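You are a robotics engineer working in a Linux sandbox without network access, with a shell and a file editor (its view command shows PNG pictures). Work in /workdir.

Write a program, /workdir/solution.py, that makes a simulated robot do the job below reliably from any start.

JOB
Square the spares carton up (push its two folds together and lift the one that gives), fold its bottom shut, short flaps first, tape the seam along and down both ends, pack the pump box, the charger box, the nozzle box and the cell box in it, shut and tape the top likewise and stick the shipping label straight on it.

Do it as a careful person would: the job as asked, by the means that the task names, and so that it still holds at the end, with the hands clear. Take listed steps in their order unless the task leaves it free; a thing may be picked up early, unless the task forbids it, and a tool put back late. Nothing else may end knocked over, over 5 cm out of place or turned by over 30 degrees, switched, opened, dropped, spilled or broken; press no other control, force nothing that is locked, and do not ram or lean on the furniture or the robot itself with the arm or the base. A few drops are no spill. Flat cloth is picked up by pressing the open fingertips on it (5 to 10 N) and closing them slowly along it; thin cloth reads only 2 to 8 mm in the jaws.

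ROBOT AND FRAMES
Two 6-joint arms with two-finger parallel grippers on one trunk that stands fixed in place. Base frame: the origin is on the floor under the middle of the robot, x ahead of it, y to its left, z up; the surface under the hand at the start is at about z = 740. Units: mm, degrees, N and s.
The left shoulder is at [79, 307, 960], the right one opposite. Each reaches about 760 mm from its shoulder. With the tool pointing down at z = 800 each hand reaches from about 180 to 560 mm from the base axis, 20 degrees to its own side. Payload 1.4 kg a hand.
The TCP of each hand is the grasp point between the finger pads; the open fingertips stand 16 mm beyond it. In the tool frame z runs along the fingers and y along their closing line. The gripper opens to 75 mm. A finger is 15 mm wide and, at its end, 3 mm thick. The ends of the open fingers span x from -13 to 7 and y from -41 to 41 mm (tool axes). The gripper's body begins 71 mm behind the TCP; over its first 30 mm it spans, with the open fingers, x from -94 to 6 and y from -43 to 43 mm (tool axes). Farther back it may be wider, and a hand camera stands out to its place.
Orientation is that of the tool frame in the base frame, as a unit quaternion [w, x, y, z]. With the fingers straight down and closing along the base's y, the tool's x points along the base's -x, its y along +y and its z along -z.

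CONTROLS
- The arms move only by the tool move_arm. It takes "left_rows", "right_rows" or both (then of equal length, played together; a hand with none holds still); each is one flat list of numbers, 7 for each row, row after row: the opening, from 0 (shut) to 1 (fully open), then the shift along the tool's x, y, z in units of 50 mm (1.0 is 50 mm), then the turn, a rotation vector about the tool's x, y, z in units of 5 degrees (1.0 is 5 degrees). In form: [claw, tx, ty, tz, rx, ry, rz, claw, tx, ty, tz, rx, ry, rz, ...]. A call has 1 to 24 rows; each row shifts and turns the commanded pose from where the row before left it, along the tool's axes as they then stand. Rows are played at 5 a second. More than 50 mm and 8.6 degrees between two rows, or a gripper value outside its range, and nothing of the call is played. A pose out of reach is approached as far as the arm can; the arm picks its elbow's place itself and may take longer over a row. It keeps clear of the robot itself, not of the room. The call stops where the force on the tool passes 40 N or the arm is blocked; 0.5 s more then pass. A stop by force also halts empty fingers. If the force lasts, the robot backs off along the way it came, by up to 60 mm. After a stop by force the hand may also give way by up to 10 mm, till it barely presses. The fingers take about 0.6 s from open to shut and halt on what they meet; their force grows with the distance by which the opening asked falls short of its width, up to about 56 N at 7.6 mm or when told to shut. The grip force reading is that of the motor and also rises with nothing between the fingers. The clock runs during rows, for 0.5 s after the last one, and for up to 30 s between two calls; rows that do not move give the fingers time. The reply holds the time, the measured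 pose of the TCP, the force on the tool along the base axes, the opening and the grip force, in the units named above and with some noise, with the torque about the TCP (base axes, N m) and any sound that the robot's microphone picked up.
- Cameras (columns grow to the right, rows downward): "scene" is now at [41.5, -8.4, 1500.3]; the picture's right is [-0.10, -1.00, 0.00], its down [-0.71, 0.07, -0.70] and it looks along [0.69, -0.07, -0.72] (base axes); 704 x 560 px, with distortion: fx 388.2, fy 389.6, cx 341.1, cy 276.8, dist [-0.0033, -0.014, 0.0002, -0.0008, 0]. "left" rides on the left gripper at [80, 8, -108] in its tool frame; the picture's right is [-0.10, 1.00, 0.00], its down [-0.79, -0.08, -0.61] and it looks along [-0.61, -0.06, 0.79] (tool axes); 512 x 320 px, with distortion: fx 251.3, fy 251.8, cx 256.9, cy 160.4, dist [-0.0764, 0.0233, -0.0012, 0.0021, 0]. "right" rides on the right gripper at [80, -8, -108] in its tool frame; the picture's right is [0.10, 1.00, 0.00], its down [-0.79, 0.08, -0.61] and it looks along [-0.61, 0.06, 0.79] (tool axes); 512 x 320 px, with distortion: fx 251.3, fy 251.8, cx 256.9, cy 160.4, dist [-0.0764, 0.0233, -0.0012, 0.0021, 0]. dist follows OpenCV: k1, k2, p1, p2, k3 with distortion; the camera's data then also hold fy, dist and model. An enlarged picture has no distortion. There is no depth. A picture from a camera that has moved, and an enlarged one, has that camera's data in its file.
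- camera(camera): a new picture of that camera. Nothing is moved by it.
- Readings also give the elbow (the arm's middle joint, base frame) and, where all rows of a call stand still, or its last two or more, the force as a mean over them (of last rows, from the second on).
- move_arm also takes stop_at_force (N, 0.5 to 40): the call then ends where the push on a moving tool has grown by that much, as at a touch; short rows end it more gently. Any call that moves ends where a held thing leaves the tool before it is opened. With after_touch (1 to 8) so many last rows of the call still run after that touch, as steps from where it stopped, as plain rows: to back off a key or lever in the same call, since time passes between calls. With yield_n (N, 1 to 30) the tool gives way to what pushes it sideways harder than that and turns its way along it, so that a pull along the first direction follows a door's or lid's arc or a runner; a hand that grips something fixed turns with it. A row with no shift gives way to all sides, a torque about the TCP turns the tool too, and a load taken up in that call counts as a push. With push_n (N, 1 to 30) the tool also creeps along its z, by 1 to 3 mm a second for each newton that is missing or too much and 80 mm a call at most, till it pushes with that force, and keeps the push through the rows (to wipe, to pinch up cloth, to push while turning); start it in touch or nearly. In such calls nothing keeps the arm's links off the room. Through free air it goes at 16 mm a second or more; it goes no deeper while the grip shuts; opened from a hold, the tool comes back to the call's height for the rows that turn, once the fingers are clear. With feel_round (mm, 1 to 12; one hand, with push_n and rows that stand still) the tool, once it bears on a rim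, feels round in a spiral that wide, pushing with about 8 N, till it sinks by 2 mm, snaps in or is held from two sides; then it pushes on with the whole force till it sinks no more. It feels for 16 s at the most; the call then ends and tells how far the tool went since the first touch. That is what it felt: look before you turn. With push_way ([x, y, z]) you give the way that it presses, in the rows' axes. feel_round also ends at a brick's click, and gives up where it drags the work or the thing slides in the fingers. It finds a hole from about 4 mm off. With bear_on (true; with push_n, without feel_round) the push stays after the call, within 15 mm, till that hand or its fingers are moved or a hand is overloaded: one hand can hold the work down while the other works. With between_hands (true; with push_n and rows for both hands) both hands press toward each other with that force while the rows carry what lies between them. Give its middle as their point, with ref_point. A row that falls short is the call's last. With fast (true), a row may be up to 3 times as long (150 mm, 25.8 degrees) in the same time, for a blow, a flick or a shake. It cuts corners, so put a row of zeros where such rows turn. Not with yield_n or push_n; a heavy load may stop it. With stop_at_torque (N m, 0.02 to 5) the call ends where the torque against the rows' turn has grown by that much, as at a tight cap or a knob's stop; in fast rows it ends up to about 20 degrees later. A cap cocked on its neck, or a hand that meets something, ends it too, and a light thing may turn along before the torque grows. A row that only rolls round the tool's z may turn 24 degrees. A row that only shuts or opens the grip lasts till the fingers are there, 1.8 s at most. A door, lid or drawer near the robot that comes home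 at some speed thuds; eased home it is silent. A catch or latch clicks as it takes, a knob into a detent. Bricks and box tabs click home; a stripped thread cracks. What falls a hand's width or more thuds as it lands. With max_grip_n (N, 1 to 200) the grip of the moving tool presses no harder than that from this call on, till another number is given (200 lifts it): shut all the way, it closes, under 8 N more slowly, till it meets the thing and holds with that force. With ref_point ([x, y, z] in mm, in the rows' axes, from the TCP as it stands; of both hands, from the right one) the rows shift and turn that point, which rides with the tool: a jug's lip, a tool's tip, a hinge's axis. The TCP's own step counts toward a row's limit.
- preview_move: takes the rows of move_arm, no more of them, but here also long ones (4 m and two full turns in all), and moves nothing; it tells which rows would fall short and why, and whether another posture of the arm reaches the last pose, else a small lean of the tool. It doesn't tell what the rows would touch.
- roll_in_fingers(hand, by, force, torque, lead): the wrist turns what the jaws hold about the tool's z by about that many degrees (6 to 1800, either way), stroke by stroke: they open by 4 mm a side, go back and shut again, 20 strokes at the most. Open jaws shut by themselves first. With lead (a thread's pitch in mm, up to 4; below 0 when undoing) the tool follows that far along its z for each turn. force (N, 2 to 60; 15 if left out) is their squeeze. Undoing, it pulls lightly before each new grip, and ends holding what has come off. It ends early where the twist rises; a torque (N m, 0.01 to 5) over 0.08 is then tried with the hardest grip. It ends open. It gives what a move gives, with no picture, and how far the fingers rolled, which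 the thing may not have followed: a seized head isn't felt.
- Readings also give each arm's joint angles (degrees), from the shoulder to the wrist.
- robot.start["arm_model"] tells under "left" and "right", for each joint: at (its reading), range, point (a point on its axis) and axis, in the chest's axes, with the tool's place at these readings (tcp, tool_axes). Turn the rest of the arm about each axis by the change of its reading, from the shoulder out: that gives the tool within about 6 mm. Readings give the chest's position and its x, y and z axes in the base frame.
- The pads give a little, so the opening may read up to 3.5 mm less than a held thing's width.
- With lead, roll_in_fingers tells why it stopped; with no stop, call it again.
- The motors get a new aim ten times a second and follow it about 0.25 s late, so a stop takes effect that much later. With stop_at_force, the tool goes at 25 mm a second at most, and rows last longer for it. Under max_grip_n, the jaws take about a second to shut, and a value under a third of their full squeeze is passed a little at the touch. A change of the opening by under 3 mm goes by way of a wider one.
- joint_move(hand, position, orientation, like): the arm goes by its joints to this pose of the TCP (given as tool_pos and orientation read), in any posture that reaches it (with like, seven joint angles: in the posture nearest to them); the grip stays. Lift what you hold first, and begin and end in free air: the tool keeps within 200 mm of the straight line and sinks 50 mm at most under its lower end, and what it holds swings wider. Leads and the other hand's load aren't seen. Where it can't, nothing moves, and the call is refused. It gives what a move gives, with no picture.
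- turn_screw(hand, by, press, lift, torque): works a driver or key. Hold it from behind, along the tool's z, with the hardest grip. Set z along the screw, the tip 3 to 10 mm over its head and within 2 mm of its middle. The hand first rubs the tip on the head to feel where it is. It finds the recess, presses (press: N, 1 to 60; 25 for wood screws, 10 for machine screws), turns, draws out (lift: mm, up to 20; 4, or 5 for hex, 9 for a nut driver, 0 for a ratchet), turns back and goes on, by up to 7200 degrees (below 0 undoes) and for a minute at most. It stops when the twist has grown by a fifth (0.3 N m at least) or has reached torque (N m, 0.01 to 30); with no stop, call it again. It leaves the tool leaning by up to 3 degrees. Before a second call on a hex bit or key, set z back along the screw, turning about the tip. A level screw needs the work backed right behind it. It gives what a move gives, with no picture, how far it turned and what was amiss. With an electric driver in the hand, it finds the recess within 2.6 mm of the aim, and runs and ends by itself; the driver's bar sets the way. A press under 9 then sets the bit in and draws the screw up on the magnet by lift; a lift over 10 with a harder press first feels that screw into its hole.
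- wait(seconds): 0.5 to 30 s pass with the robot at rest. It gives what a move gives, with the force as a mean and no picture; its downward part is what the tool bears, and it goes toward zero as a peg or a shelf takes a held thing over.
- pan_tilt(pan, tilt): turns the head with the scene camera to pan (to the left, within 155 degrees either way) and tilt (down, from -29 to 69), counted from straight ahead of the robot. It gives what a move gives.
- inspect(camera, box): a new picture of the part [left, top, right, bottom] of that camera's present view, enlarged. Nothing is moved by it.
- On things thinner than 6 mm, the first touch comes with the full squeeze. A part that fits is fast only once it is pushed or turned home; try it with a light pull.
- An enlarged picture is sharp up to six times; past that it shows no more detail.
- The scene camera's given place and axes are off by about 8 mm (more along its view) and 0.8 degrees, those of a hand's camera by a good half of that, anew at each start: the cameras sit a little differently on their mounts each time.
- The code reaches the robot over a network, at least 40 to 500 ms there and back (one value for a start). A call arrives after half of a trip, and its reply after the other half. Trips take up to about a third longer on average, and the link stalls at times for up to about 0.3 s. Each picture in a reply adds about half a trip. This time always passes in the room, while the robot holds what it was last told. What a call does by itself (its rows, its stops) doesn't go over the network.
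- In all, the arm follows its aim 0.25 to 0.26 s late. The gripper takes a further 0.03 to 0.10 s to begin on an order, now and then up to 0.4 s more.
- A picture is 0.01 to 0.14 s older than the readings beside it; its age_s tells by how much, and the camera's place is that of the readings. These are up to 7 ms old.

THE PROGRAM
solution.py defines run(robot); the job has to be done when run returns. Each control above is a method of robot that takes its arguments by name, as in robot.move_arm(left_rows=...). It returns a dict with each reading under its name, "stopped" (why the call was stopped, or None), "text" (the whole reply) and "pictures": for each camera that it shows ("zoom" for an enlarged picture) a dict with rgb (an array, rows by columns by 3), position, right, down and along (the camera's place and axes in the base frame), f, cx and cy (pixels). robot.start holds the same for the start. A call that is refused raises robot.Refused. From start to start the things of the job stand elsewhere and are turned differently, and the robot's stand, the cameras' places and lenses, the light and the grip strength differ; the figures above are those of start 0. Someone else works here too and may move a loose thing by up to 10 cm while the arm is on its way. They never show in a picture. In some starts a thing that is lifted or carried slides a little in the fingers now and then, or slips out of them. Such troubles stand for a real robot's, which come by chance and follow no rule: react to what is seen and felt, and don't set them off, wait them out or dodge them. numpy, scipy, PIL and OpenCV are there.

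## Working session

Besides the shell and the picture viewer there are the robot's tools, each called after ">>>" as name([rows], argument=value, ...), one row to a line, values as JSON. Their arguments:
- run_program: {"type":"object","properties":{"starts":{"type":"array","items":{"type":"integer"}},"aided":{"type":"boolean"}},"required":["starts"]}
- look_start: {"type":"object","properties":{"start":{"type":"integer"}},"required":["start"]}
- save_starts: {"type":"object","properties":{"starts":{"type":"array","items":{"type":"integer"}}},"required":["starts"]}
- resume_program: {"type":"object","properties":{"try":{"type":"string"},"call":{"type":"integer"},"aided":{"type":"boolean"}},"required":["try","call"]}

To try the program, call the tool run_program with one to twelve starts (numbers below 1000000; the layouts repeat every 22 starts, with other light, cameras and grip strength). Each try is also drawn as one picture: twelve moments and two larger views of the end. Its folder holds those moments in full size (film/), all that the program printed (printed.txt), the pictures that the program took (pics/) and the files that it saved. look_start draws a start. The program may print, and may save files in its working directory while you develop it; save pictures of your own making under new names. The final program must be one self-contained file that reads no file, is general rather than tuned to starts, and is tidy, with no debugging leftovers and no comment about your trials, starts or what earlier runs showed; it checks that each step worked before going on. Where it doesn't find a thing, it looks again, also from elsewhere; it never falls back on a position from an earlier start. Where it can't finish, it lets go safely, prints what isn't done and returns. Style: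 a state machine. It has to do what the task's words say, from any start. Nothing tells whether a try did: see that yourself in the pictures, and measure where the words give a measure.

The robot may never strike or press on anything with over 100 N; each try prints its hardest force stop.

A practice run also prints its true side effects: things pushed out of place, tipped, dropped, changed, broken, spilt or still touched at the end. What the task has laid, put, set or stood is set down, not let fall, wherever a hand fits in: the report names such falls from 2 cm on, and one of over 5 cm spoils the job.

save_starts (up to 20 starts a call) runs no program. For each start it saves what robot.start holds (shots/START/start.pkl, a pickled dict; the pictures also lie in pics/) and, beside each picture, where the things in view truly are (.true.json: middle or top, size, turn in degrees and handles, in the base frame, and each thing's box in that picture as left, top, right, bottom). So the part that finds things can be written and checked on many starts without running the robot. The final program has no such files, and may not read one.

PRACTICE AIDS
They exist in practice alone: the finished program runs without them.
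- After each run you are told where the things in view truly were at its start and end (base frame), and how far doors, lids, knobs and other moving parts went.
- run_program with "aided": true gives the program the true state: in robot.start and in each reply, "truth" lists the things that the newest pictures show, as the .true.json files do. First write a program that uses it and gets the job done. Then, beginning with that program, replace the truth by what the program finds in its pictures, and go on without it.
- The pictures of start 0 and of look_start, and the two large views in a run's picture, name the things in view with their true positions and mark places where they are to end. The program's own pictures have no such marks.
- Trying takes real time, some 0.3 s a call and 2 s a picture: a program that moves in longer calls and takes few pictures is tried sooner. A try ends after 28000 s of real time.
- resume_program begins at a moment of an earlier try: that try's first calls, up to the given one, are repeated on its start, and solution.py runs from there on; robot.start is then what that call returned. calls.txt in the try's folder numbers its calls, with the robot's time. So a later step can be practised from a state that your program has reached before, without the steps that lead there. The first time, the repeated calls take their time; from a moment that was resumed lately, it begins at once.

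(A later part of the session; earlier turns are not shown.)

```bash
cd /workdir && sed -n 960,1360p src/6_job.py
```

```text
    def go_down(self, way, offset):
        """Goes the rest of the way in, and makes sure that nothing held the hand up."""
        arm = self.right
        self.body.move({arm: arm.bearing(arm.shifted(way[-3:-1], offset))}, pace=6.0)
        miss = arm.pose(way[-2])[0] - arm.pose()[0]
        self.trace("down", str(offset), str(miss))
        if miss[2] > -6:
            self.body.move({arm: arm.shifted(arm.told, miss.clip(-4, 4) * (1, 1, 0))}, pace=6.0, settle=1)
            self.body.move({arm: arm.shifted(arm.told, UP * (min(miss[2], 3) - 12))}, pace=5.0)
        self.trace("down", str(arm.pose()[0] - arm.pose(way[-1])[0]))
        if arm.pose()[0][2] > arm.pose(way[-1])[0][2] + 7:
            self.come_out(way)
            raise Trouble("something is in the way inside the carton")

    def come_out(self, way):
        arm = self.right
        self.body.move({arm: arm.shifted(arm.told, UP * 28)}, pace=7.0, settle=0)
        self.body.move({arm: arm.bearing(way[-4::-1])}, pace=12.0, settle=0)

    def set_in(self, name, way, offset):
        self.go_down(way, offset)
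        self.trace("set", name)
        self.release(self.right, 10 if name == "nozzle" else 16)
        self.packed[name] = self.lane(name)
        self.come_out(way)
        self.park(self.right)

    def centre_pump(self):
        """The pump box, the longest, must lie midway, out of the sweep of both short flaps."""
        arm, carton = self.right, self.look_at("carton")
        grip = self.packing_grips("pump")[0]
        pump, goal = self.eyes.packed_box("pump", self.packed["pump"], carton), self.lane("pump")
        if pump is None:
            raise Trouble("the pump box is not to be seen in the carton")
        self.packed["pump"] = pump
        across, along, _ = (pump.centre - goal.centre) @ carton.axes
        twist = wrap(heading(pump.axes[:, 0]) - heading(goal.axes[:, 0]), 180)
        self.trace("pump", across, along, twist)
        patience = 0.5 * self.visits["centre_pump"]
        if abs(along) < 2 + patience and abs(twist) < 4 + patience and abs(across) < 7 + patience:
            return self.make_room
        way = self.way_in(grip, pump._replace(centre=pump.centre - carton.along * along / 2))
        arm.opening = arm.width = grip.width + 24
        self.travel(arm, way[0])
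        offset = self.go_in(way)
        self.go_down(way, offset)
        self.close_on(arm, Held("pump", grip, pump))
        place, axes = arm.pose()
        shift = (goal.centre - pump.centre) * (1, 1, 0)
        way[-4:] = arm.joints(place + shift + vec(48, 28, 10, 0)[:, None] * UP, yawed(-twist) @ axes)
        self.body.move({arm: arm.bearing(arm.shifted(arm.read, offset + UP * 20))}, pace=6.0, settle=0)
        self.set_in("pump", way, self.body.trim(arm, way[-3]))
        return self.centre_pump

    def make_room(self):
        """The fingers go down beside the box packed last and open, which pushes it to the nearer wall."""
        arm, carton = self.right, self.look_at("carton")
        name = list(self.packed)[-1]
        lane, width = LANES[name][0], BOX_SIZES[name][1]
        outward = carton.across * np.sign(lane)
        beside = self.lane(name)._replace(centre=self.lane(name).centre - outward * (width / 2 + 13))
        way = self.way_in(self.packing_grips(name)[0], beside)
        arm.opening = arm.width = 0.0
        self.travel(arm, way[0])
        self.go_down(way, self.go_in(way))
        place, axes = arm.pose(arm.told)
        stroke = HALF_WIDTH - 45 - width - (beside.centre - carton.centre) @ outward
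        for share in np.linspace(0, 1, 9)[1:]:
            arm.opening = 66 * share
            swing = turn(np.cross(outward, UP), math.degrees(stroke * share / HAND[0]))
            self.body.move({arm: arm.joints(place + outward * stroke * share, swing @ axes)}, settle=1)
        arm.opening = 40.0
        self.body.move({arm: arm.told})
        self.trace("set", name)
        self.come_out(way)
        self.park(arm)
        return self.pack

    def make_way(self, name, balls):
        """Lays a thing where it is clear of some balls and of the carton."""
        self.visits["moving the " + name] += 1
        if name == "gun":
            self.move_gun(self.gun_aside(balls))
            return

        spot = self.work_spot(name) if self.spot is None else self.spot

        def crowding(places):
            gaps = np.minimum(gaps_to_balls(box_balls(places), balls), gaps_to_blocks(box_balls(places), self.carton.blocks()))
            left_of_it = places.centre[:, 1] - spot[1] - HALF_LENGTH
            return 2 * np.exp(-gaps.min(-1).clip(-40) / 40) + np.exp((70 - left_of_it).clip(max=80) / 30)

        self.ferry(name, crowding)

    def free_room(self, name, balls):
        """How far a thing would lie from the others and from the table's edges; balls fill it at each of some places."""
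        near, far = self.table
        inside = np.minimum(balls[..., :2] - near, far + (40, 0) - balls[..., :2]).min(-1) - balls[..., 3]
        return np.minimum(gaps_to_blocks(balls, self.room(name)[1:] + self.carton.blocks()), inside).min(-1)

    def ferry(self, name, wish):
        """The left hand lays a box elsewhere on the table; wish tells the cost of places. False if there is none."""
        arm, (near, far) = self.left, self.table
        if arm in self.held:
            box, taking = self.held[arm].origin, [(0.0, self.held[arm].grip)]
        else:
            box = self.lying[name]
            taking = sorted(((self.grip_cost(arm, name, box, grip) + abs(grip.axes[0, 2]) / 3, grip)
                             for grip in leaning_grips(box)), key=lambda option: option[0])
        if taking[0][0] > 2.5 and self.visits["dragging the " + name] < 3:
            self.drag_box(name)
            return True
        x, y, yaw = np.array(list(itertools.product(np.arange(near[0] + 35, far[0] + 20, 20),
                                                    np.arange(far[1] - 35, far[1] - 480, -20), range(0, 360, 30)))).T
        places = Block(np.column_stack([x, y, 0 * x + box.centre[2]]), yawed(yaw), box.half)
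        gaps = self.free_room(name, box_balls(places))
        places, gaps = some_of(places, gaps >= min(8, gaps.max())), gaps[gaps >= min(8, gaps.max())]
        costs = np.exp((5 - gaps) / 12) + wish(places)
        places, costs = some_of(places, np.argsort(costs)[:800]), np.sort(costs)[:800]
        costs = np.array([cost + costs + self.grip_cost(arm, name, places, grip) for cost, grip in taking[:5]])
        which, where = np.unravel_index(costs.argmin(), costs.shape)
        grip, place = taking[which][1], some_of(places, where)
        self.note("ferry", {arm: Plan([arm.joints(*grip.tool_pose(b.centre, b.axes)) for b in (box, place)], 0, (), costs.min())})
        if costs.min() > ROOMY:
            return False
        if arm not in self.held:
            self.take(arm, name, grip)
        self.lay(arm, place)
        self.park(arm)
        return True

    def drag_box(self, name):
        """Draws a box that can't be gripped where it lies to where it can; pressed behind its middle, it won't tip."""
        box = self.lying[name]
        shifts = np.vstack([CIRCLE * far for far in (30, 55, 80, 105, 130)])
        gaps = np.min([self.free_room(name, box_balls(box._replace(centre=box.centre + shifts * share)))
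                       for share in (0.25, 0.5, 0.75, 1)], 0)
        goals = box._replace(centre=box.centre + shifts)
        costs = np.min([self.grip_cost(self.left, name, goals, grip) for grip in leaning_grips(box)], 0)
        shift = shifts[np.argmin(costs + np.exp(np.minimum(-gaps / 6, 3)) + np.linalg.norm(shifts, axis=1) / 200)]
        behind = box.axes[:, 1] * (unit(shift) @ box.axes[:, 1]) * box.half[1] / 2
        point, blocks = box.centre + UP * box.half[2] - behind, self.room(name) + self.carton.blocks()
        touches = [Touch(point + shift * share, -UP, (unit(shift) * 0.55 * (share > 0) - UP) * 3.5, blocks, how=GRIPPING)
                   for share in np.linspace(0, 1, 4)]
        plans, arm = roomiest(lambda arm: ({arm: arm.plan(touches)}, arm), zip(self.body.arms))
        self.visits["dragging the " + name] += 1
        self.engage(plans, but=name)
        self.lost.add(name)
        self.play(plans)
        self.let_go({arm: UP})
        self.park(arm)

    # ---- the tape gun

    def gun_cost(self, gun, grip):
        return self.grip_cost(self.right, "gun", gun, grip)

    def gun_aside(self, avoid):
        """A place for the gun that is well clear of some balls and of the carton."""
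        gun, (near, far) = self.lying["gun"], self.table
        x, y, yaw = np.array(list(itertools.product(np.arange(near[0], far[0], 25), near[1] + np.arange(30, 260, 15),
                                                    range(-45, 91, 15)))).T
        places = Block(np.column_stack([x, y, 0 * x + gun.centre[2]]), yawed(yaw), None)
        balls = placed(GUN_BALLS, places.centre, places.axes)
        costs = (np.exp((-self.free_room("gun", balls) / 8).clip(max=10)) + np.abs(yaw - gun.yaw) / 300
                 + np.exp(((22 - gaps_to_balls(balls, avoid).min(-1)) / 14).clip(max=10))
                 + 3 * np.exp(-gaps_to_blocks(balls, self.carton.blocks()).min(-1).clip(0) / 90))
        best = np.argsort(costs)[:600]
        costs = costs[best] + np.min([self.gun_cost(gun, grip) + self.gun_cost(some_of(places, best), grip)
                                      for grip in CARRYING_GRIPS], 0)
        return Gun(*(numbers[best[costs.argmin()]] for numbers in (x, y, yaw)))

    def gun_rest(self):
        """A place near its own, clear of the carton, where the hand can take the gun either way round."""
        home, room, options = self.gun_home or self.lying["gun"], self.room("gun")[1:] + self.carton.blocks(), []
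        avoid, roll = vec(*self.carton.middle()[:2], TABLE_Z, 200)[None], home.centre + home.axes @ ROLL
        for dx, dy, yaw in itertools.product(range(-120, 21, 20), range(-20, 81, 25), range(30, 101, 10)):
            gun = Gun(*(roll + vec(dx, dy, 0) - yawed(yaw) @ ROLL)[:2], yaw)
            balls = placed(GUN_BALLS, gun.centre, gun.axes)
            gap = min(gaps_to_blocks(balls, room).min(), gaps_to_balls(balls, avoid).min())
            cost = self.gun_cost(gun, TAPING_GRIP) + math.exp(min(10, (15 - gap) / 15))
            options.append((cost + abs(yaw - home.yaw) / 400 - dx / 1000, gun))
        return min(options, key=lambda option: option[0])[1]

    def move_gun(self, goal):
        """Lifts the gun a little and lays it elsewhere."""
        if self.right not in self.held:
            costs = [self.gun_cost(self.lying["gun"], grip) + self.gun_cost(goal, grip) for grip in CARRYING_GRIPS]
            if min(costs) > 2 * ROOMY:
                self.lost.add("gun")
                raise Trouble("the gun is out of reach")
            self.take(self.right, "gun", CARRYING_GRIPS[np.argmin(costs)])
        self.lay(self.right, goal)
        self.park()

    def fetch_gun(self):
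        """Takes the gun with the hand's camera toward the roll; it is turned first if the wrist can't do that."""
        if self.right in self.held:
            return self.tape
        if self.gun_cost(self.look_at("gun"), TAPING_GRIP) < 1.5:
            self.take(self.right, "gun", TAPING_GRIP)
            return self.tape
        self.move_gun(self.gun_rest())
        return self.fetch_gun

    def tape(self):
        """The left hand holds the flaps shut while the roller goes up one end, along the seam and down the other."""
        left, right, body = self.left, self.right, self.body
        if right not in self.held:
            return self.fetch_gun
        self.park(left)
        carton = self.look_at("carton", LONG_FLAPS)
        _, steps = self.plan_taping(carton)
        self.need_room({left: steps["anchor"]})
        self.travel(right, Roller(body, carton).path(IN_SIGHT)[0][0])
        grip = self.eyes.grip_on_gun(right)
        self.trace("gun", grip)
        self.engage({left: steps["hold"]})
        self.play({left: steps["hold"]})
        carton = self.carton = carton.folded(far=90, near=90)
        if left.tip()[2] > carton.top[2] + 14:
            raise Trouble("the long flaps are not held shut")
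        roller = Roller(body, carton, grip)
        self.travel(right, roller.path(AT_THE_START)[0][0])
        roller.go(AT_THE_START * 2)
        if not roller.go(UP_THE_END):
            raise Trouble("the tape has not taken hold")
        roller.go(ON_TO_THE_TOP)
        left.opening = FULL_OPENING
        self.let_go({left: UP})
        self.engage({left: steps["anchor"]})
        self.play({left: steps["anchor"]})
        roller.go(ALONG_THE_TOP)
        roller.go(OVER_THE_END + DOWN_THE_END + CUTTING + OFF_THE_END)
        self.let_go({left: UP})
        return self.put_gun_down

    def put_gun_down(self):
        self.park(self.left)
        if self.right in self.held:
            self.move_gun(self.gun_rest())
        return self.check_tape

    def check_tape(self):
        """A seam that is not taped from end to end and down the end in sight gets another strip."""
        carton = self.look_at("carton", LONG_FLAPS)
        if not self.eyes.taped(carton):
            print("the seam is not taped all along")
            return self.fold_long
        self.carton = carton.folded(**dict.fromkeys(SIDES, 90))
        self.done("tape the bottom" if carton.stilts else "tape the top")
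        return self.lay_down if carton.stilts else self.put_gun_back

    def put_gun_back(self):
        gun, home = self.look_at("gun"), self.gun_home
        if np.linalg.norm(gun.centre - home.centre) < 25 and abs(wrap(gun.yaw - home.yaw)) < 12:
            return self.fetch_label
        self.move_gun(home)
        return self.put_gun_back

    def plan_taping(self, carton):
        """The cost of taping a carton that stands so, and the left hand's plans for it."""
        shut = carton.folded(**dict.fromkeys(SIDES, 90))
        room, held, self.right.load = self.room("gun"), self.right.load, TAPING_GRIP.load
        cost, swept = 0.0, {}
        for name, stations in (("hold", IN_SIGHT + AT_THE_START + UP_THE_END + ON_TO_THE_TOP),
                               ("anchor", ALONG_THE_TOP + OVER_THE_END + DOWN_THE_END + CUTTING)):
            free, pressing = Roller(self.body, carton).path(stations)
            cost += self.right.cost(free, pressing, room, opening=22).max()
            swept[name] = np.vstack([thinned(self.right.balls(free, 22)[0]),
                                     thinned(self.right.balls(free, 22, False)[0]) + vec(0, 0, 0, SELF_GUARD)])
        self.right.load = held
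        blocks = room + shut.blocks()
        hold = [Touch(carton.top + carton.along * 75 + UP * up, -UP, -(UP + carton.along / 6) * force, blocks, opening)
                for up, force, opening in ((60, 0, 75), (30, 7, 72), (0, 16, 62))]
        leans = itertools.product(range(-56, 57, 7), (-1, 1))
        choices = np.array([tool_axes(turn(carton.across, lean) @ -UP, carton.across * sign) for lean, sign in leans])
        steps = {"hold": self.left.plan(hold, choices, [swept["hold"]] * 3, swivel=0)}
        for along, across in ((72, 54), (80, 66), (98, 73)):
            point = carton.top + carton.along * along + carton.across * across
            anchor = [Touch(point, -UP, carton.along * 2 - UP * 17, blocks)]
            plan = self.left.plan(anchor, None, [swept["anchor"]])
            if "anchor" not in steps or plan.cost + along / 80 - 0.7 < steps["anchor"].cost:
                steps["anchor"] = plan
        return cost + total_cost(steps), steps

    # ---- the label

    def fetch_label(self):
        """Pinches the end of the label that stands out from the feeder, and draws the label off."""
        arm, room = self.left, self.room() + self.carton.blocks()
        label = self.label = self.eyes.label(self.label)
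        inward = label.axes[:, 0]
        tip = label.centre - inward * (LABEL_SIZE[0] / 2 - PINCH)
        options = []
        for pitch, slant, side in itertools.product((6, 12, 18, 24), (0, -10, -20), (1, -1)):
            axes = turn(label.axes[:, 1], pitch) @ tool_axes(yawed(slant) @ inward, UP * side)
            back, up = vec(45, 25, 0, 10, 40, 100, 100), vec(0, 0, 0, 3, 12, 30, 100)
            way = arm.joints(tip - axes @ FINGERTIP - back[:, None] * inward + up[:, None] * UP, axes)
            cost = arm.cost(way, way, room, opening=24).max()
            options.append((cost + abs(pitch - 12) / 50 + abs(slant) / 50, slant, way))
        cost, self.label_slant, way = min(options, key=lambda option: option[0])
        self.note("label", {arm: Plan(way, way, (), cost)})
        if cost > ROOMY:
            raise Trouble("the label is out of reach")
        arm.opening = arm.width = 24.0
        self.travel(arm, way[0])
        self.body.trim(arm, way[1])
        self.body.trim(arm, way[2])
        self.body.grip(arm, 0.0, 20)
        self.body.move({arm: way[3:6]}, pace=5.0)
        self.body.move({arm: way[6]})
        self.rest[arm] = arm.told
        if self.eyes.still_there(label):
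            self.rest[arm] = PARKED
            raise Trouble("the label has stayed on the feeder")
        return self.stick_label

    def stick_label(self):
        """Lays the label on from its free end; the right hand holds that down while the left one draws off."""
        left, right, body = self.left, self.right, self.body
        carton = self.look_at("carton")
        forward, free, blocks = -carton.along, LABEL_SIZE[0] - PINCH, self.room() + carton.blocks()
        heights = vec(95, 70, 62, 54, 45, 35, 25, 16, 10)
        slack = np.minimum(24, free - np.sqrt(free ** 2 - heights ** 2))
        axes = turn(np.cross(UP, forward), 24) @ tool_axes(yawed(self.label_slant) @ forward,
                                                           UP * np.sign(left.pose()[1][2, 1]))

        def plan(aside):
            tip = carton.top + carton.across * aside - forward * (LABEL_SIZE[0] / 2 - PINCH)
            way = left.joints(tip + heights[:, None] * UP + slack[:, None] * forward - axes @ FINGERTIP, axes)
            hold = [Touch(tip + forward * 70, -UP, -UP * 7, blocks)]
            return {left: Plan(way, way, (), left.cost(way[:-2], way[:-2], blocks).max()),
                    right: right.plan(hold, None, [thinned(left.balls(way[-1])[0])])}, way

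        plans, way = roomiest(plan, zip((LABEL_ASIDE, -LABEL_ASIDE)))
        self.note("stick", plans)
        del plans[left]
        left.load = Load(string_of_balls(FINGERTIP, FINGERTIP + vec(0, -np.sign(axes[2, 1]) * 35, 70), 3, 30), 0, 0 * UP)
        self.travel(left, way[0])
        left.load = NO_LOAD
        body.move({left: left.shifted(way[1:], body.trim(left, way[0]))}, pace=4.0)
        self.engage(plans)
        self.play(plans)
        self.rest[left] = PARKED
        body.grip(left, 8.0)
        body.move({left: left.shifted(left.told, -forward * 45)}, pace=4.0)
        self.let_go({left: UP, right: UP})
        self.park()
        return self.press_label

    def press_label(self):
        """Dabs the label down from end to end with the open fingertips."""
        arm, carton = self.right, self.look_at("carton")
        label = self.eyes.stuck_label(carton)
        blocks = self.room() + carton.blocks()
        touches = [Touch(label.centre + label.axes[:, 0] * along, -UP, -UP * 8, blocks, 40.0)
                   for along in np.linspace(-49, 49, 8)]
        leans = itertools.product(range(-30, 31, 10), (-1, 1))
        choices = np.array([tool_axes(turn(carton.across, lean) @ -UP, carton.across * sign) for lean, sign in leans])
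        plan = arm.plan(touches, choices, swivel=10)
        self.engage({arm: plan})
        for free, pressing in zip(plan.free, plan.pressing):
            above = arm.shifted(free, UP * 9)
            self.body.move({arm: [above, pressing]}, pace=8.0, settle=3)
            self.trace("dab")
            self.body.move({arm: above}, pace=10.0, settle=1)
        self.let_go({arm: UP})
        self.park()
        return self.check_label

    def check_label(self):
        carton = self.look_at("carton")
        skew = wrap(heading(self.eyes.stuck_label(carton).axes[:, 0]) - heading(carton.along), 180)
        print("The job is done." if abs(skew) < 5 else f"Not done: the label is {abs(skew):.0f} degrees askew.")

    def trace(self, *words):
        pass


def total_cost(plans):
    return sum(plan.cost for plan in plans.values())


def roomiest(plan, variants):
    """Plans variants until one is roomy, else takes the best; plan gives the hands' plans first."""
    tried = []
    for variant in variants:
        tried.append(plan(*variant))
        if total_cost(tried[-1][0]) < 1:
            break
    return min(tried, key=lambda result: total_cost(result[0]))


def run(robot):
    Job(robot).run()
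```

```bash
cd /workdir && sed -n 1,260p src/5_eyes.py
```

```text
# ---------------------------------------------------------------------------------------------- seeing

HEAD = (-12.0, 50.0)  # pan and tilt
HEADS = [HEAD, (13.0, 58.0), (-37.0, 58.0)]  # for looking again from elsewhere
CAMERA_DOUBT = vec(5, 5, 8, 0.6, 0.6, 0.6)  # how far its place and its axes may be off
WOOD = vec(0.15, -0.32)  # colours are the logarithms of red and of blue over green
COLOURS = {"pump": (-0.5, 0.47), "charger": (0.4, -1.15), "nozzle": (-0.7, -0.5), "cell": (0.25, 0.65),
           "gun": (0.95, -0.2)}
CIRCLE = yawed(np.arange(0, 360, 15)) @ AHEAD
WHOLE_TABLE, IN_FRONT = over_table((170, 900), (-800, 400), 80), over_table((350, 530), (-500, 150), 0)
# Where the head is turned and what is enlarged, in the search for a thing.
SEARCH = [(HEAD, WHOLE_TABLE)] + [(HEAD, over_table((170, 750), (y, y + 480), 80)) for y in (-80, -440, -800)] \
    + [(head, WHOLE_TABLE) for head in HEADS[1:]]
FINGER_CONE = np.array([(x, side * y, z) for z, y, xs in ((12.2, 2.8, (-5.7, 5)), (-18, 7.7, (-34, 5.5)))
                        for x in xs for side in (1, -1)])


class Unseen(Trouble):
    """A thing was looked for and not found."""


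def soft(value, middle, width):
    """From -1 well under middle to 1 well over it."""
    return np.clip((value - middle) / width, -1, 1)


def mounted(camera, mount):
    """A camera's place and axes, shifted and turned in its own frame."""
    return camera[0] + camera[1] @ mount[:3], camera[1] @ rotation_of(mount[3:])


def climb(score, start, steps, rounds=2):
    """The numbers near start that score best, and their score."""
    best, steps = np.array(start, float), np.array(steps, float)
    for _ in range(rounds):
        simplex = np.vstack([0 * steps, np.eye(len(steps))]) - 1 / (len(steps) + 1)
        found = minimize(lambda x: -score(*(best + x * steps)), simplex[0], method="Nelder-Mead",
                         options={"initial_simplex": simplex, "xatol": 0.03, "fatol": np.inf, "maxfev": 300})
        best, steps = best + found.x * steps, -steps / 2
    return best, -found.fun


def best_of(score, starts, steps, keep=3):
    """Climbs from the few most promising of many starts."""
    starts = sorted(starts, key=lambda start: -score(*start))[:keep]
    return max((climb(score, start, steps) for start in starts), key=lambda found: found[1])


class View:
    """An enlarged picture of the head camera, as maps that are 1 for a kind of surface and -1 for others."""

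    def __init__(self, picture, mount, tone):
        self.given = np.array(picture["position"]), np.array([picture[way] for way in ("right", "down", "along")]).T
        self.place, self.axes = mounted(self.given, mount)
        self.focal, self.centre = picture["f"], vec(picture["cx"], picture["cy"])
        red, green, blue = np.log(cv2.GaussianBlur(picture["rgb"].astype(np.float32), (0, 0), 1.2) + 2).transpose(2, 0, 1)
        self.clear = np.ones(green.shape, np.float32)  # 0 where an arm may be in the way
        self.tone = tone or self.table_tone(red - green, blue - green, green)
        self.red, self.blue, self.light = red - green - self.tone[0], blue - green - self.tone[1], green - self.tone[2]
        self.warmth = self.red + 0.45 * self.blue  # card is warmer than the table, in light and in shade

    def table_tone(self, red, blue, light):
        """The picture's cast and brightness, from the table, which is the cooler of the two browns in front."""
        front = (self.outline([IN_FRONT]) > 0) & (red - blue > 0.25)
        brown = np.hypot(red - np.median(red[front]), blue - np.median(blue[front])) < 0.11
        brown &= self.outline([WHOLE_TABLE]) > 0
        warmth = (red + 0.45 * blue)[brown]
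        wood = np.abs(warmth - np.percentile(warmth, 35)) < 0.025
        red, blue, light = (float(np.median(part[brown][wood])) for part in (red, blue, light))
        return red - float(WOOD[0]), blue - float(WOOD[1]), light

    def pixels(self, points, mount=None):
        place, axes = (self.place, self.axes) if mount is None else mounted(self.given, mount)
        local = (points - place) @ axes
        return local[..., :2] / local[..., 2:] * self.focal + self.centre

    def on_plane(self, pixels, height):
        rays = np.insert((pixels - self.centre) / self.focal, 2, 1, -1) @ self.axes.T
        return self.place + rays * (height - self.place[2]) / rays[..., 2:]

    def scale(self, points):
        """Pixels to the mm."""
        return self.focal / ((points - self.place) @ self.axes[:, 2])

    def hide(self, balls):
        balls = balls[self.scale(balls[:, :3]) > 0]
        for pixel, radius in zip(self.pixels(balls[:, :3]), self.scale(balls[:, :3]) * (balls[:, 3] * 1.2 + 14)):
            cv2.circle(self.clear, np.clip(pixel, -9999, 9999).astype(int).tolist(), int(min(radius, 2000)), 0, -1)

    def coloured(self, name):
        colour = vec(*COLOURS[name])
        x, y = (colour / (colour @ colour)).tolist()
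        share = self.red * x + self.blue * y
        return np.minimum(soft(share, 0.62, 0.12), soft(0.33 * share, np.abs(self.red * y - self.blue * x), 0.08))

    def brown(self):
        return np.minimum(soft(-self.blue, 0.18, 0.05), soft(self.red, 0.04, 0.05))

    def grey(self):
        return soft(0.2, np.hypot(self.red, self.blue), 0.07)

    def white(self):
        return np.minimum(self.grey(), soft(self.light, -0.25, 0.2))

    def dark(self):
        return np.minimum(soft(0.25, np.hypot(self.red, self.blue), 0.07), soft(-self.light, 0.3, 0.2))

    def card(self):
        """Card or tape; the gun's roll, the boxes and black shade count neither way."""
        card = np.minimum(self.brown(), soft(self.warmth, 0.035, 0.02))
        return card * (np.hypot(self.red, self.blue) < 0.6) * (self.light > -2.2)

    def filled(self, weights):
        """A map with the gaps that print leaves in it filled in."""
        size = int(6 * self.scale(self.on_plane(vec(*self.light.shape[::-1]) / 2, TABLE_Z))) | 1
        return cv2.morphologyEx(weights, cv2.MORPH_CLOSE, np.ones((size, size)))

    def bare(self):
        return np.minimum(np.minimum(self.brown(), soft(0.035, self.warmth, 0.02)), soft(self.blue, -0.5, 0.05))

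    def outline(self, solids):
        """The pixels that some convex solids, each given by its corners, cover."""
        mask = np.zeros(self.clear.shape, np.uint8)
        for corners in solids:
            hull = cv2.convexHull((self.pixels(corners).clip(-9999, 9999) * 16).astype(np.int32))
            cv2.fillConvexPoly(mask, hull, 1, shift=4)
        return mask

    def cover(self, weights, solids):
        mask = self.outline(solids)
        return cv2.mean(weights, mask)[0] * cv2.countNonZero(mask)

    def share(self, weights, solids):
        """The mean of a map over what is seen of some solids."""
        return self.cover(weights * self.clear, solids) / max(self.cover(self.clear, solids), 30)

    def blobs(self, weights, height, count=4):
        """Where the largest patches of a map lie, if they are at that height over the table's room."""
        mask = cv2.morphologyEx((weights > 0).astype(np.uint8), cv2.MORPH_OPEN, np.ones((3, 3)))
        _, _, stats, middles = cv2.connectedComponentsWithStats(mask)
        places = self.on_plane(middles[1 + np.argsort(-stats[1:, 4])], height)[:, :2]
        return places[((places > WHOLE_TABLE[0, :2]) & (places < WHOLE_TABLE[-1, :2])).all(1)][:count]

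    def edge_score(self, blur):
        """A function that tells how well the visible edges of some sheets lie on edges of the picture.

        An edge is a step in warmth or light, or the line of fluting where card is cut.
        """
        fluting = np.abs(self.light - cv2.GaussianBlur(self.light, (0, 0), 3)) * (self.light > -1.8)
        maps = np.dstack([np.clip(self.warmth, -0.02, 0.09) / 0.04, self.light / 0.2, self.clear, fluting / 0.04])
        maps = cv2.GaussianBlur(maps, (0, 0), blur)
        along = np.linspace(0.06, 0.94, 12)[:, None]

        def score(sheets):
            sheets = np.array(sheets)
            points = (sheets[:, :, None] * (1 - along) + np.roll(sheets, -1, 1)[:, :, None] * along).reshape(-1, 12, 3)
            first, second = sheets[:, 1] - sheets[:, 0], sheets[:, 3] - sheets[:, 0]
            normals = np.cross(first, second)
            into_sheet = np.linalg.inv(np.stack([first, second, normals], -1))
            start = np.einsum("sij,snj->sni", into_sheet, points.reshape(1, -1, 3) - sheets[:, :1])
            ray = np.einsum("sij,nj->sni", into_sheet, unit(self.place - points.reshape(-1, 3)))
            far = -start[..., 2:] / ray[..., 2:]
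            inside = np.abs(start[..., :2] + ray[..., :2] * far - 0.5).max(-1) < 0.495
            seen = ~(inside & (far[..., 0] > 5)).any(0).reshape(-1, 12)
            pixels = self.pixels(points)
            run = pixels[:, -1] - pixels[:, 0]
            aside = (unit(run + 1e-6)[:, ::-1] * (1, -1) * blur * 1.5)[:, None]
            one, on, other = (cv2.remap(maps, (pixels + way * aside).astype(np.float32), None, cv2.INTER_LINEAR)
                              for way in (1, 0, -1))
            step = np.sqrt(((one - other)[..., :2] ** 2).sum(-1) + on[..., 3] ** 2)
            worth = (step / (step + 1) - 0.3) * seen * (on[..., 2] > 0.98)
            facing = np.abs((unit(normals) * unit(self.place - sheets.mean(1))).sum(1))
            return worth.mean(1) @ (np.linalg.norm(run, axis=1) * np.repeat(np.minimum(1, facing / 0.15), 4))
        return score

    # ---- finding things; each gives what it found and how sure it is, from -1 to 1

    def find_fingertip(self, place, axes):
        """The pixel of the shut fingers' tip."""
        tip, size = place + axes @ FINGERTIP, int(20 * self.scale(place))
        u, v = self.pixels(tip).astype(int)
        cone = self.outline([place + FINGER_CONE @ axes.T])[v - size:v + size + 1, u - size:u + size + 1]
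        disc = cv2.circle(np.zeros(cone.shape, np.float32), (size, size), size, 1, -1)
        pattern = np.where(cone, disc / (disc * cone).sum(), -disc / (disc * (1 - cone)).sum()) / 2
        finger = np.minimum(self.grey(), soft(-self.light, 0.2, 0.15))
        _, sure, _, corner = cv2.minMaxLoc(cv2.matchTemplate(finger, pattern, cv2.TM_CCORR))
        return self.pixels(tip) + corner - vec(u, v) + size, sure

    def find_box(self, name, floor=TABLE_Z):
        """A box is its own colour and whatever else near that is not brown: its white stripe and its print."""
        colour = (self.coloured(name) * self.clear > 0).astype(np.uint8)
        others = np.max([self.coloured(other) for other in COLOURS if other != name], 0)
        weights = np.minimum(soft(np.hypot(self.red - 0.19, 0.8 * (self.blue + 0.35)), 0.17, 0.05), -others)
        weights = (np.minimum(self.filled(weights), 0.7) + np.float32(0.3) * colour) * self.clear

        def score(x, y, yaw):
            return self.cover(weights, [box_corners(box_block(name, x, y, yaw, floor))])

        starts = [(*(place + yawed(yaw)[:2, 1] * aside), yaw) for place in self.blobs(colour, floor + 25)
                  for yaw in range(0, 180, 20) for aside in (-10, 0, 10)]
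        if not starts:
            return None, -1
        box = box_block(name, *best_of(score, starts, (8, 8, 12))[0], floor)
        return box, min(self.share(weights, [box_corners(box)]), 3 * self.share(colour, [box_corners(box)]))

    def find_gun(self):
        red = self.coloured("gun") * self.clear

        def score(*pose):
            gun = Gun(*pose)
            return self.cover(red, gun_red_parts(gun.centre, gun.axes))

        starts = [(*(place - yawed(yaw)[:2] @ ROLL), yaw) for place in self.blobs(red, TABLE_Z + 58)
                  for yaw in range(0, 360, 8)]
        if not starts:
            return None, -1
        gun = Gun(*best_of(score, starts, (8, 8, 5))[0])
        return gun, self.share(red, gun_red_parts(gun.centre, gun.axes))

    def find_held_gun(self, centre, axes):
        """The pose of the gun in the hand, which may be shifted and turned about the grip from the one given."""
        red, black = self.coloured("gun") * self.clear, self.dark() * self.clear
        tape = self.filled(soft(self.red, 0.28, 0.04)) * self.clear
        pivot, area = centre + axes @ TAPING_GRIP.place, self.scale(centre) ** 2

        def pose(*numbers):
            turned = rotation_of(vec(*numbers[3:]))
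            return pivot + numbers[:3] + turned @ (centre - pivot), turned @ axes

        def score(*numbers):
            *orange, end = gun_tape_parts(*pose(*numbers))
            fit = self.cover(tape, orange) + self.cover(black - tape, [end]) + self.cover(red, gun_red_parts(*pose(*numbers))[:1])
            return fit / area - np.square(numbers) @ vec(2, 2, 2, 3, 3, 3)

        starts = [(0, 0, 0, *(axes @ (0, y, z))) for y in range(-15, 16, 5) for z in range(-15, 16, 5)]
        found = pose(*best_of(score, starts, (4, 4, 4, 3, 3, 3), 2)[0])
        return found, self.share(tape, gun_tape_parts(*found)[1:3])

    def find_label(self):
        """The label as it lies on its dark feeder."""
        paper, dark = self.filled(self.white()) * self.clear, self.dark() * self.clear
        on_label = paper - dark

        def score(*pose):
            label = label_block(*pose)
            return self.cover(on_label, [box_corners(label)]) + self.cover(dark, [box_corners(feeder_block(label))]) / 2

        starts = [(x + ahead, y + aside, yaw) for x, y in self.blobs(dark, LABEL_Z - 20, 6)
                  for ahead in (-45, -15) for aside in (-20, 0, 20) for yaw in range(-40, 41, 20)]
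        if not starts:
            return None, -1
        label = label_block(*best_of(score, starts, (10, 10, 10))[0])
        on_feeder = self.share(np.maximum(dark, self.outline([box_corners(label)])), [box_corners(feeder_block(label))])
        return label, min(self.share(paper, [box_corners(label)]), on_feeder + 0.1)

    def find_leaflet(self):
        """The middle of the leaflet's foot, where white paper meets the table, and its yaw."""
        paper, brown = self.filled(self.white()) * self.clear, self.brown() * self.clear

        def strip(x, y, yaw, reach):
```

```bash
cd /workdir && sed -n 260,510p src/5_eyes.py; cat dev/build.py
```

```text
        def strip(x, y, yaw, reach):
            foot, half = vec(x, y, TABLE_Z), yawed(yaw) @ LEFT * 210
            return [sheet(foot - half, foot + half, yawed(yaw) @ reach)]

        def score(*pose):
            return self.cover(paper, strip(*pose, vec(14, 0, 38))) + self.cover(brown, strip(*pose, -AHEAD * 45))

        pose, _ = best_of(score, itertools.product(range(450, 850, 15), range(-450, 0, 50), (0,)), (10, 25, 3))
        return tuple(pose), self.share(paper, strip(*pose, vec(14, 0, 38)))

    def find_table(self, x, y):
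        """The corners of the part of the table that lies short of a point on it: how far brown reaches from there."""
        xs, ys = np.arange(x, x - 450, -2), y + np.arange(-600, 601, 2)
        grid = np.stack(np.broadcast_arrays(xs[:, None], ys, TABLE_Z), -1)
        brown = cv2.remap(self.brown(), self.pixels(grid).astype(np.float32), None, cv2.INTER_LINEAR, borderValue=-1)
        near = np.cumsum(np.percentile(brown[:, 120:-120], 65, axis=1)).argmax()
        columns = np.percentile(brown[:near + 1], 75, axis=0)
        right, left = (300 + way * np.cumsum(columns[300::way]).argmax() for way in (-1, 1))
        return np.array([(xs[near], ys[right]), (x, ys[left])])

    def find_sheets(self, build, starts, steps, scans=()):
        """Fits a thing of card, which build makes from some numbers, first by its outline and then by its edges.

        scans lists (index, values): those numbers are tried through their whole range as well.
        """
        card = self.card() * self.clear
        scale = self.scale(build(*starts[0]).sheets()[0][0])
        coarse, fine = self.edge_score(3.5 * scale), self.edge_score(1.6 * scale)

        def score(edges, *numbers):
            sheets = build(*numbers).sheets()
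            return self.cover(card, sheets) / (scale * 14) + (edges(sheets) if edges else 0)

        def scanned(edges, numbers):
            for index, values in scans:
                tries = [np.concatenate([numbers[:index], [value], numbers[index + 1:]]) for value in values]
                numbers = max(tries, key=lambda numbers: score(edges, *numbers))
            return numbers

        rest = starts[0][3:]
        pose = best_of(lambda *pose: score(None, *pose, *rest), [start[:3] for start in starts], (15, 15, 6), 1)[0]
        numbers = scanned(coarse, np.concatenate([pose, rest]))
        numbers = climb(lambda *numbers: score(coarse, *numbers), numbers, steps, 1)[0]
        numbers = climb(lambda *numbers: score(fine, *numbers), scanned(fine, numbers), np.array(steps) / 2)[0]
        thing = build(*numbers)
        return thing, self.share(card, thing.sheets()) / max(0.7, self.share(np.abs(card), thing.sheets()))

    def find_tube(self, guess, wide):
        guess = guess or Tube(*WHOLE_TABLE.mean(0)[:2], 0, 0)
        return self.find_sheets(lambda x, y, yaw, angle: Tube(x, y, yaw, max(angle, 0), guess.shut),
                                [(*pose, guess.angle) for pose in poses_near(*guess.foot[:2], guess.yaw, wide)],
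                                (6, 6, 2, 5), [(3, range(0, 130, 4))])

    def find_carton(self, guess, wide, loose):
        """The flaps named in loose are measured, from any angle once folded; the others are taken as guessed."""
        def build(x, y, yaw, skew, *flaps):
            flaps = {side: min(angle, guess.flaps[side] + 10) for side, angle in zip(loose, flaps)}
            return Carton(x, y, yaw, guess.stilts, guess.flaps | flaps, np.clip(skew, -12, 12))

        packed = (np.max([self.coloured(name) for name in BOX_SIZES] + [self.white()], 0) > 0).astype(np.uint8)
        packed *= self.outline([guess.top + CIRCLE * 70 * (1, 1, 0)])
        self.clear *= 1 - cv2.dilate(cv2.erode(packed, np.ones((3, 3))), np.ones((21, 21)))
        rest = guess.skew, *(guess.flaps[side] for side in loose)
        return self.find_sheets(build, [(*pose, *rest) for pose in poses_near(*guess.centre[:2], guess.yaw, wide)],
                                (5, 5, 2, 2) + (6,) * len(loose),
                                [(k, range(-9, 100, 3)) for k, side in enumerate(loose, 4) if guess.flaps[side] > 25])

    def find_stuck_label(self, carton):
        paper = self.filled(self.white()) * self.clear * self.outline([carton.top + CIRCLE * 160])
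        paper = np.where(self.outline(carton.sheets()), paper, np.minimum(paper, 0))

        def score(*pose):
            return self.cover(paper, [box_corners(label_block(*pose, carton.top[2]))])

        starts = [(*place, carton.yaw + yaw) for place in self.blobs(paper, carton.top[2]) for yaw in range(0, 180, 15)]
        if not starts:
            return None, -1
        label = label_block(*best_of(score, starts, (8, 8, 6))[0], carton.top[2])
        return label, self.share(paper, [box_corners(label)])


def poses_near(x, y, yaw, wide):
    steps = range(-240, 241, 60) if wide else (-40, 0, 40)
    return [(x + dx, y + dy, yaw + turned) for dx in steps for dy in steps for turned in (-20, 0, 20)]


def solids_of(thing):
    return [box_corners(block) for block in blocks_of(thing)]


class Eyes:
    """The head camera: aims enlarged pictures, finds things in them, and calibrates itself and the arms."""

    def __init__(self, body):
        self.body = body
        self.mount = np.zeros(6)  # how far the camera is shifted and turned from where it is said to be
        self.tone = self.head = self.wide = self.table_top = None
        self.sightings = []

    def turn_head(self, head):
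        if head != self.head:
            self.head = head
            self.body.take(self.body.robot.pan_tilt(pan=head[0], tilt=head[1]))
            self.body.wait(0.5)
            self.wide = View(self.body.robot.camera(camera="scene")["pictures"]["scene"], self.mount, (0, 0, 0))

    def view(self, points, margin=50.0, head=HEAD, hide_loads=True):
        """A new picture that shows some points with a margin round them."""
        self.turn_head(head)
        pixels, whole = self.wide.pixels(points, self.mount), vec(*self.wide.light.shape[::-1])
        size = np.ptp(pixels, axis=0) + 2 * margin * self.wide.scale(points).max()
        size = whole * np.clip((size / whole).max(), 1 / 6, 1)
        corner = np.clip((pixels.min(0) + pixels.max(0) - size) / 2, 0, whole - size)
        reply = self.body.robot.inspect(camera="scene", box=np.append(corner, corner + size).astype(int).tolist())
        view = View(reply["pictures"]["zoom"], self.mount, self.tone)
        self.tone = view.tone
        for arm in self.body.arms:
            view.hide(arm.balls(loaded=hide_loads)[0])
        return view

    def find(self, what, guess, finder, least):
        """Looks closely where a thing should be; failing that all over the table, also with the head turned.

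        finder takes a view, a guess and whether to search widely; least is how sure it has to be.
        """
        for head, region in ([(HEAD, None)] if guess else []) + SEARCH:
            thing = guess if region is None else finder(self.view(region, 0, head), guess, True)[0]
            for _ in range(2):
                if thing is None:
                    break
                points = np.vstack(solids_of(thing))
                view = self.view(points, head=head)
                thing, sure = finder(view, thing, False)
                if sure > least and np.linalg.norm(np.vstack(solids_of(thing)).mean(0) - points.mean(0)) < 40:
                    return thing
        raise Unseen(f"the {what} is not to be seen")

    def missing(self, things):
        """The names of those things in whose place bare table has come to light."""
        shapes = {name: gun_red_parts(thing.centre, thing.axes) if isinstance(thing, Gun) else
                  thing.sheets()[4:] if isinstance(thing, Carton) else solids_of(thing) for name, thing in things.items()}
        view = self.view(np.vstack(sum(shapes.values(), [])), 20)
        bare = cv2.erode((view.bare() > 0.3) * view.clear, np.ones((5, 5)))
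        return [name for name, solids in shapes.items()
                if view.cover(bare, solids) > min(0.2 * view.outline(solids).sum(), 2500 * view.scale(solids[0][0]) ** 2)]

    def taped(self, carton):
        """Tape is much less blue than the bare card on both sides of it; on the end, seen aslant, it is paler."""
        view = self.view(np.vstack(carton.sheets()))
        *top, end = (view.share(view.blue, [patch - carton.across * 52, patch + carton.across * 52])
                     - view.share(view.blue, [patch]) for patch in carton.seam_patches())
        return min(top) > 0.15 and end > 0.045

    def still_there(self, label):
        view = self.view(box_corners(label))
        return view.share(view.filled(view.white()), [box_corners(label)]) > 0.5

    def tube(self, guess):
        return self.find("carton", guess, View.find_tube, 0.72)

    def carton(self, guess, loose=()):
        return self.find("carton", guess, lambda view, near, wide: view.find_carton(near, wide, loose), 0.7)

    def on_table(self, what, guess, finder, least, but=(), beyond=130):
        """Finds a small thing on the table, at most beyond past the leaflet; but lists things that it is not."""
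        def find_there(view, *_):
            view.clear *= 1 - view.outline([solid for thing in but for solid in solids_of(thing)])
            view.clear *= view.outline([over_table(*(self.table_top + ((-40, -20), (beyond, 20))).T, 80)])
            return finder(view)

        return self.find(what, guess, find_there, least)

    def gun(self, guess):
        return self.on_table("tape gun", guess, View.find_gun, 0.6)

    def grip_on_gun(self, arm):
        """How the gun really sits in the hand."""
        self.body.wait(0.5)
        guess = TAPING_GRIP.thing_pose(*arm.pose())
        found, sure = self.view(np.vstack(gun_tape_parts(*guess)), 45, hide_loads=False).find_held_gun(*guess)
        if sure < 0.5 or np.linalg.norm(found[0] - guess[0] + (found[1] - guess[1]) @ ROLLER) > 40:
            raise Trouble("the gun has slid in the hand")
        return TAPING_GRIP.as_found(arm.pose(), found)

    def label(self, guess):
        return self.on_table("label", guess, View.find_label, 0.8, beyond=240)

    def stuck_label(self, carton):
        return self.find("label", carton, lambda view, *_: view.find_stuck_label(carton), 0.7)

    def box(self, name, guess, but=()):
        return self.on_table(f"{name} box", guess, lambda view: view.find_box(name), 0.5, but)

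    def packed_box(self, name, guess, carton):
        """A box in the open carton, as far as the near side lets it be seen; None if there is none."""
        view = self.view(box_corners(guess), 70)
        near = [carton.flap_sheet("near"), carton.wall_sheet("near")]
        view.clear *= view.outline([np.vstack(carton.sheets())]) * (1 - cv2.dilate(view.outline(near), np.ones((15, 15))))
        box, sure = view.find_box(name, guess.centre[2] - guess.half[2])
        return box if sure > 0.4 else None

    def table(self):
        """The leaflet's foot, and the corners of the part of the table that is in view."""
        for head in HEADS:
            self.tone = None
            view = self.view(WHOLE_TABLE, 0, head)
            leaflet, sure = view.find_leaflet()
            if sure > 0.35:
                self.table_top = view.find_table(*leaflet[:2])
                return leaflet, self.table_top
        raise Unseen("the leaflet is not to be seen")

    def sight(self, arm, on_table=False):
        """Notes where the camera sees an arm's shut fingertips."""
        self.body.wait(0.5)
        view = self.view(arm.tip()[None], 60)
        pixel, sure = view.find_fingertip(*arm.pose())
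        if sure > 0.8:
            self.sightings.append((arm, arm.read, view.given, (pixel - view.centre) / view.focal, on_table))
        return sure > 0.8

    def calibrate(self):
        """Fits the camera's mount, the arms' bases and their joints' zeros to the sightings; tells how many agree."""
        spread = np.concatenate([CAMERA_DOUBT, ARM_DOUBT, ARM_DOUBT])

        def adopt(numbers):
            self.mount = numbers[:6]
            for arm, errors in zip(self.body.arms, numbers[6:].reshape(2, -1)):
                arm.correct(errors)

        def misfit(shares):
            adopt(shares * spread)
            misses = []
            for arm, q, given, ray, on_table in self.sightings:
                place, axes = arm.pose(q)
                tip, (camera, camera_axes) = place + axes @ FINGERTIP, mounted(given, self.mount)
                local = (tip - camera) @ camera_axes
                misses += [*(local[:2] - ray * local[2]), on_table * (tip[2] - np.abs(axes[2]) @ TIP_HALF - TABLE_Z)]
            return np.concatenate([misses, 1.3 * shares])

        while True:
            fit = least_squares(misfit, np.zeros(len(spread)), loss="soft_l1", f_scale=2.0)
            misses = np.linalg.norm(misfit(fit.x)[:-len(spread)].reshape(-1, 3), axis=1)
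            if misses.max() < 5:
                return len(misses)
            del self.sightings[misses.argmax()]


#!/usr/bin/env python3
"""build.py [final] [KEY=value ...]; at=RUN:state[:k] prints the call to resume from"""
import sys,glob,pickle,py_compile,os
src=''.join(open(f).read() for f in sorted(glob.glob('/workdir/src/[0-9]*.py')))
if 'final' in sys.argv:
    import re
    src=re.sub(r'\n    def (trace|note)\(self.*\n        pass\n','',src)
    src=re.sub(r'(?m)^ +self\.(trace|note)\(.*\n','',src)
    open('/workdir/solution.py','w').write(src.rstrip()+'\n')
else:
    o=dict(LOOKS='True',CALFROM='None',RESUME='None',STATE='None',UNTIL='None',VERBOSE='()',MAXREP='9',RECOVER='2');extra=''
    for a in sys.argv[1:]:
        k,v=a.split('=',1)
        if k=='at':
            run,st,*n=v.split(':');run=os.path.basename(sorted(glob.glob('/workdir/runs/'+run+'*'),key=len)[0])
            t=[x[0] for x in pickle.load(open(f'/workdir/runs/{run}/states.pkl','rb')) if x[1]==st][int(n[0]) if n else 0]
            c=[l.split() for l in open(f'/workdir/runs/{run}/calls.txt')];c=[x for x in c if x and x[0].isdigit() and float(x[1])<=t+0.051]
            print('resume',run,'call',c[-1][0],c[-1][1],t);o['RESUME']=repr(run)
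        elif k=='x': extra+=open('/workdir/dev/'+v).read()
        elif k in('STATE','UNTIL','CALFROM'): o[k]=repr(v)
        elif k=='VERBOSE': o[k]='True' if v=='1' else repr(tuple(v.split(',')))
        else: o[k]=v
    open('/workdir/solution.py','w').write(src+''.join(f'{k}={v}\n' for k,v in o.items())+open('/workdir/dev/hooks.py').read()+extra)
py_compile.compile('/workdir/solution.py',doraise=True)
```

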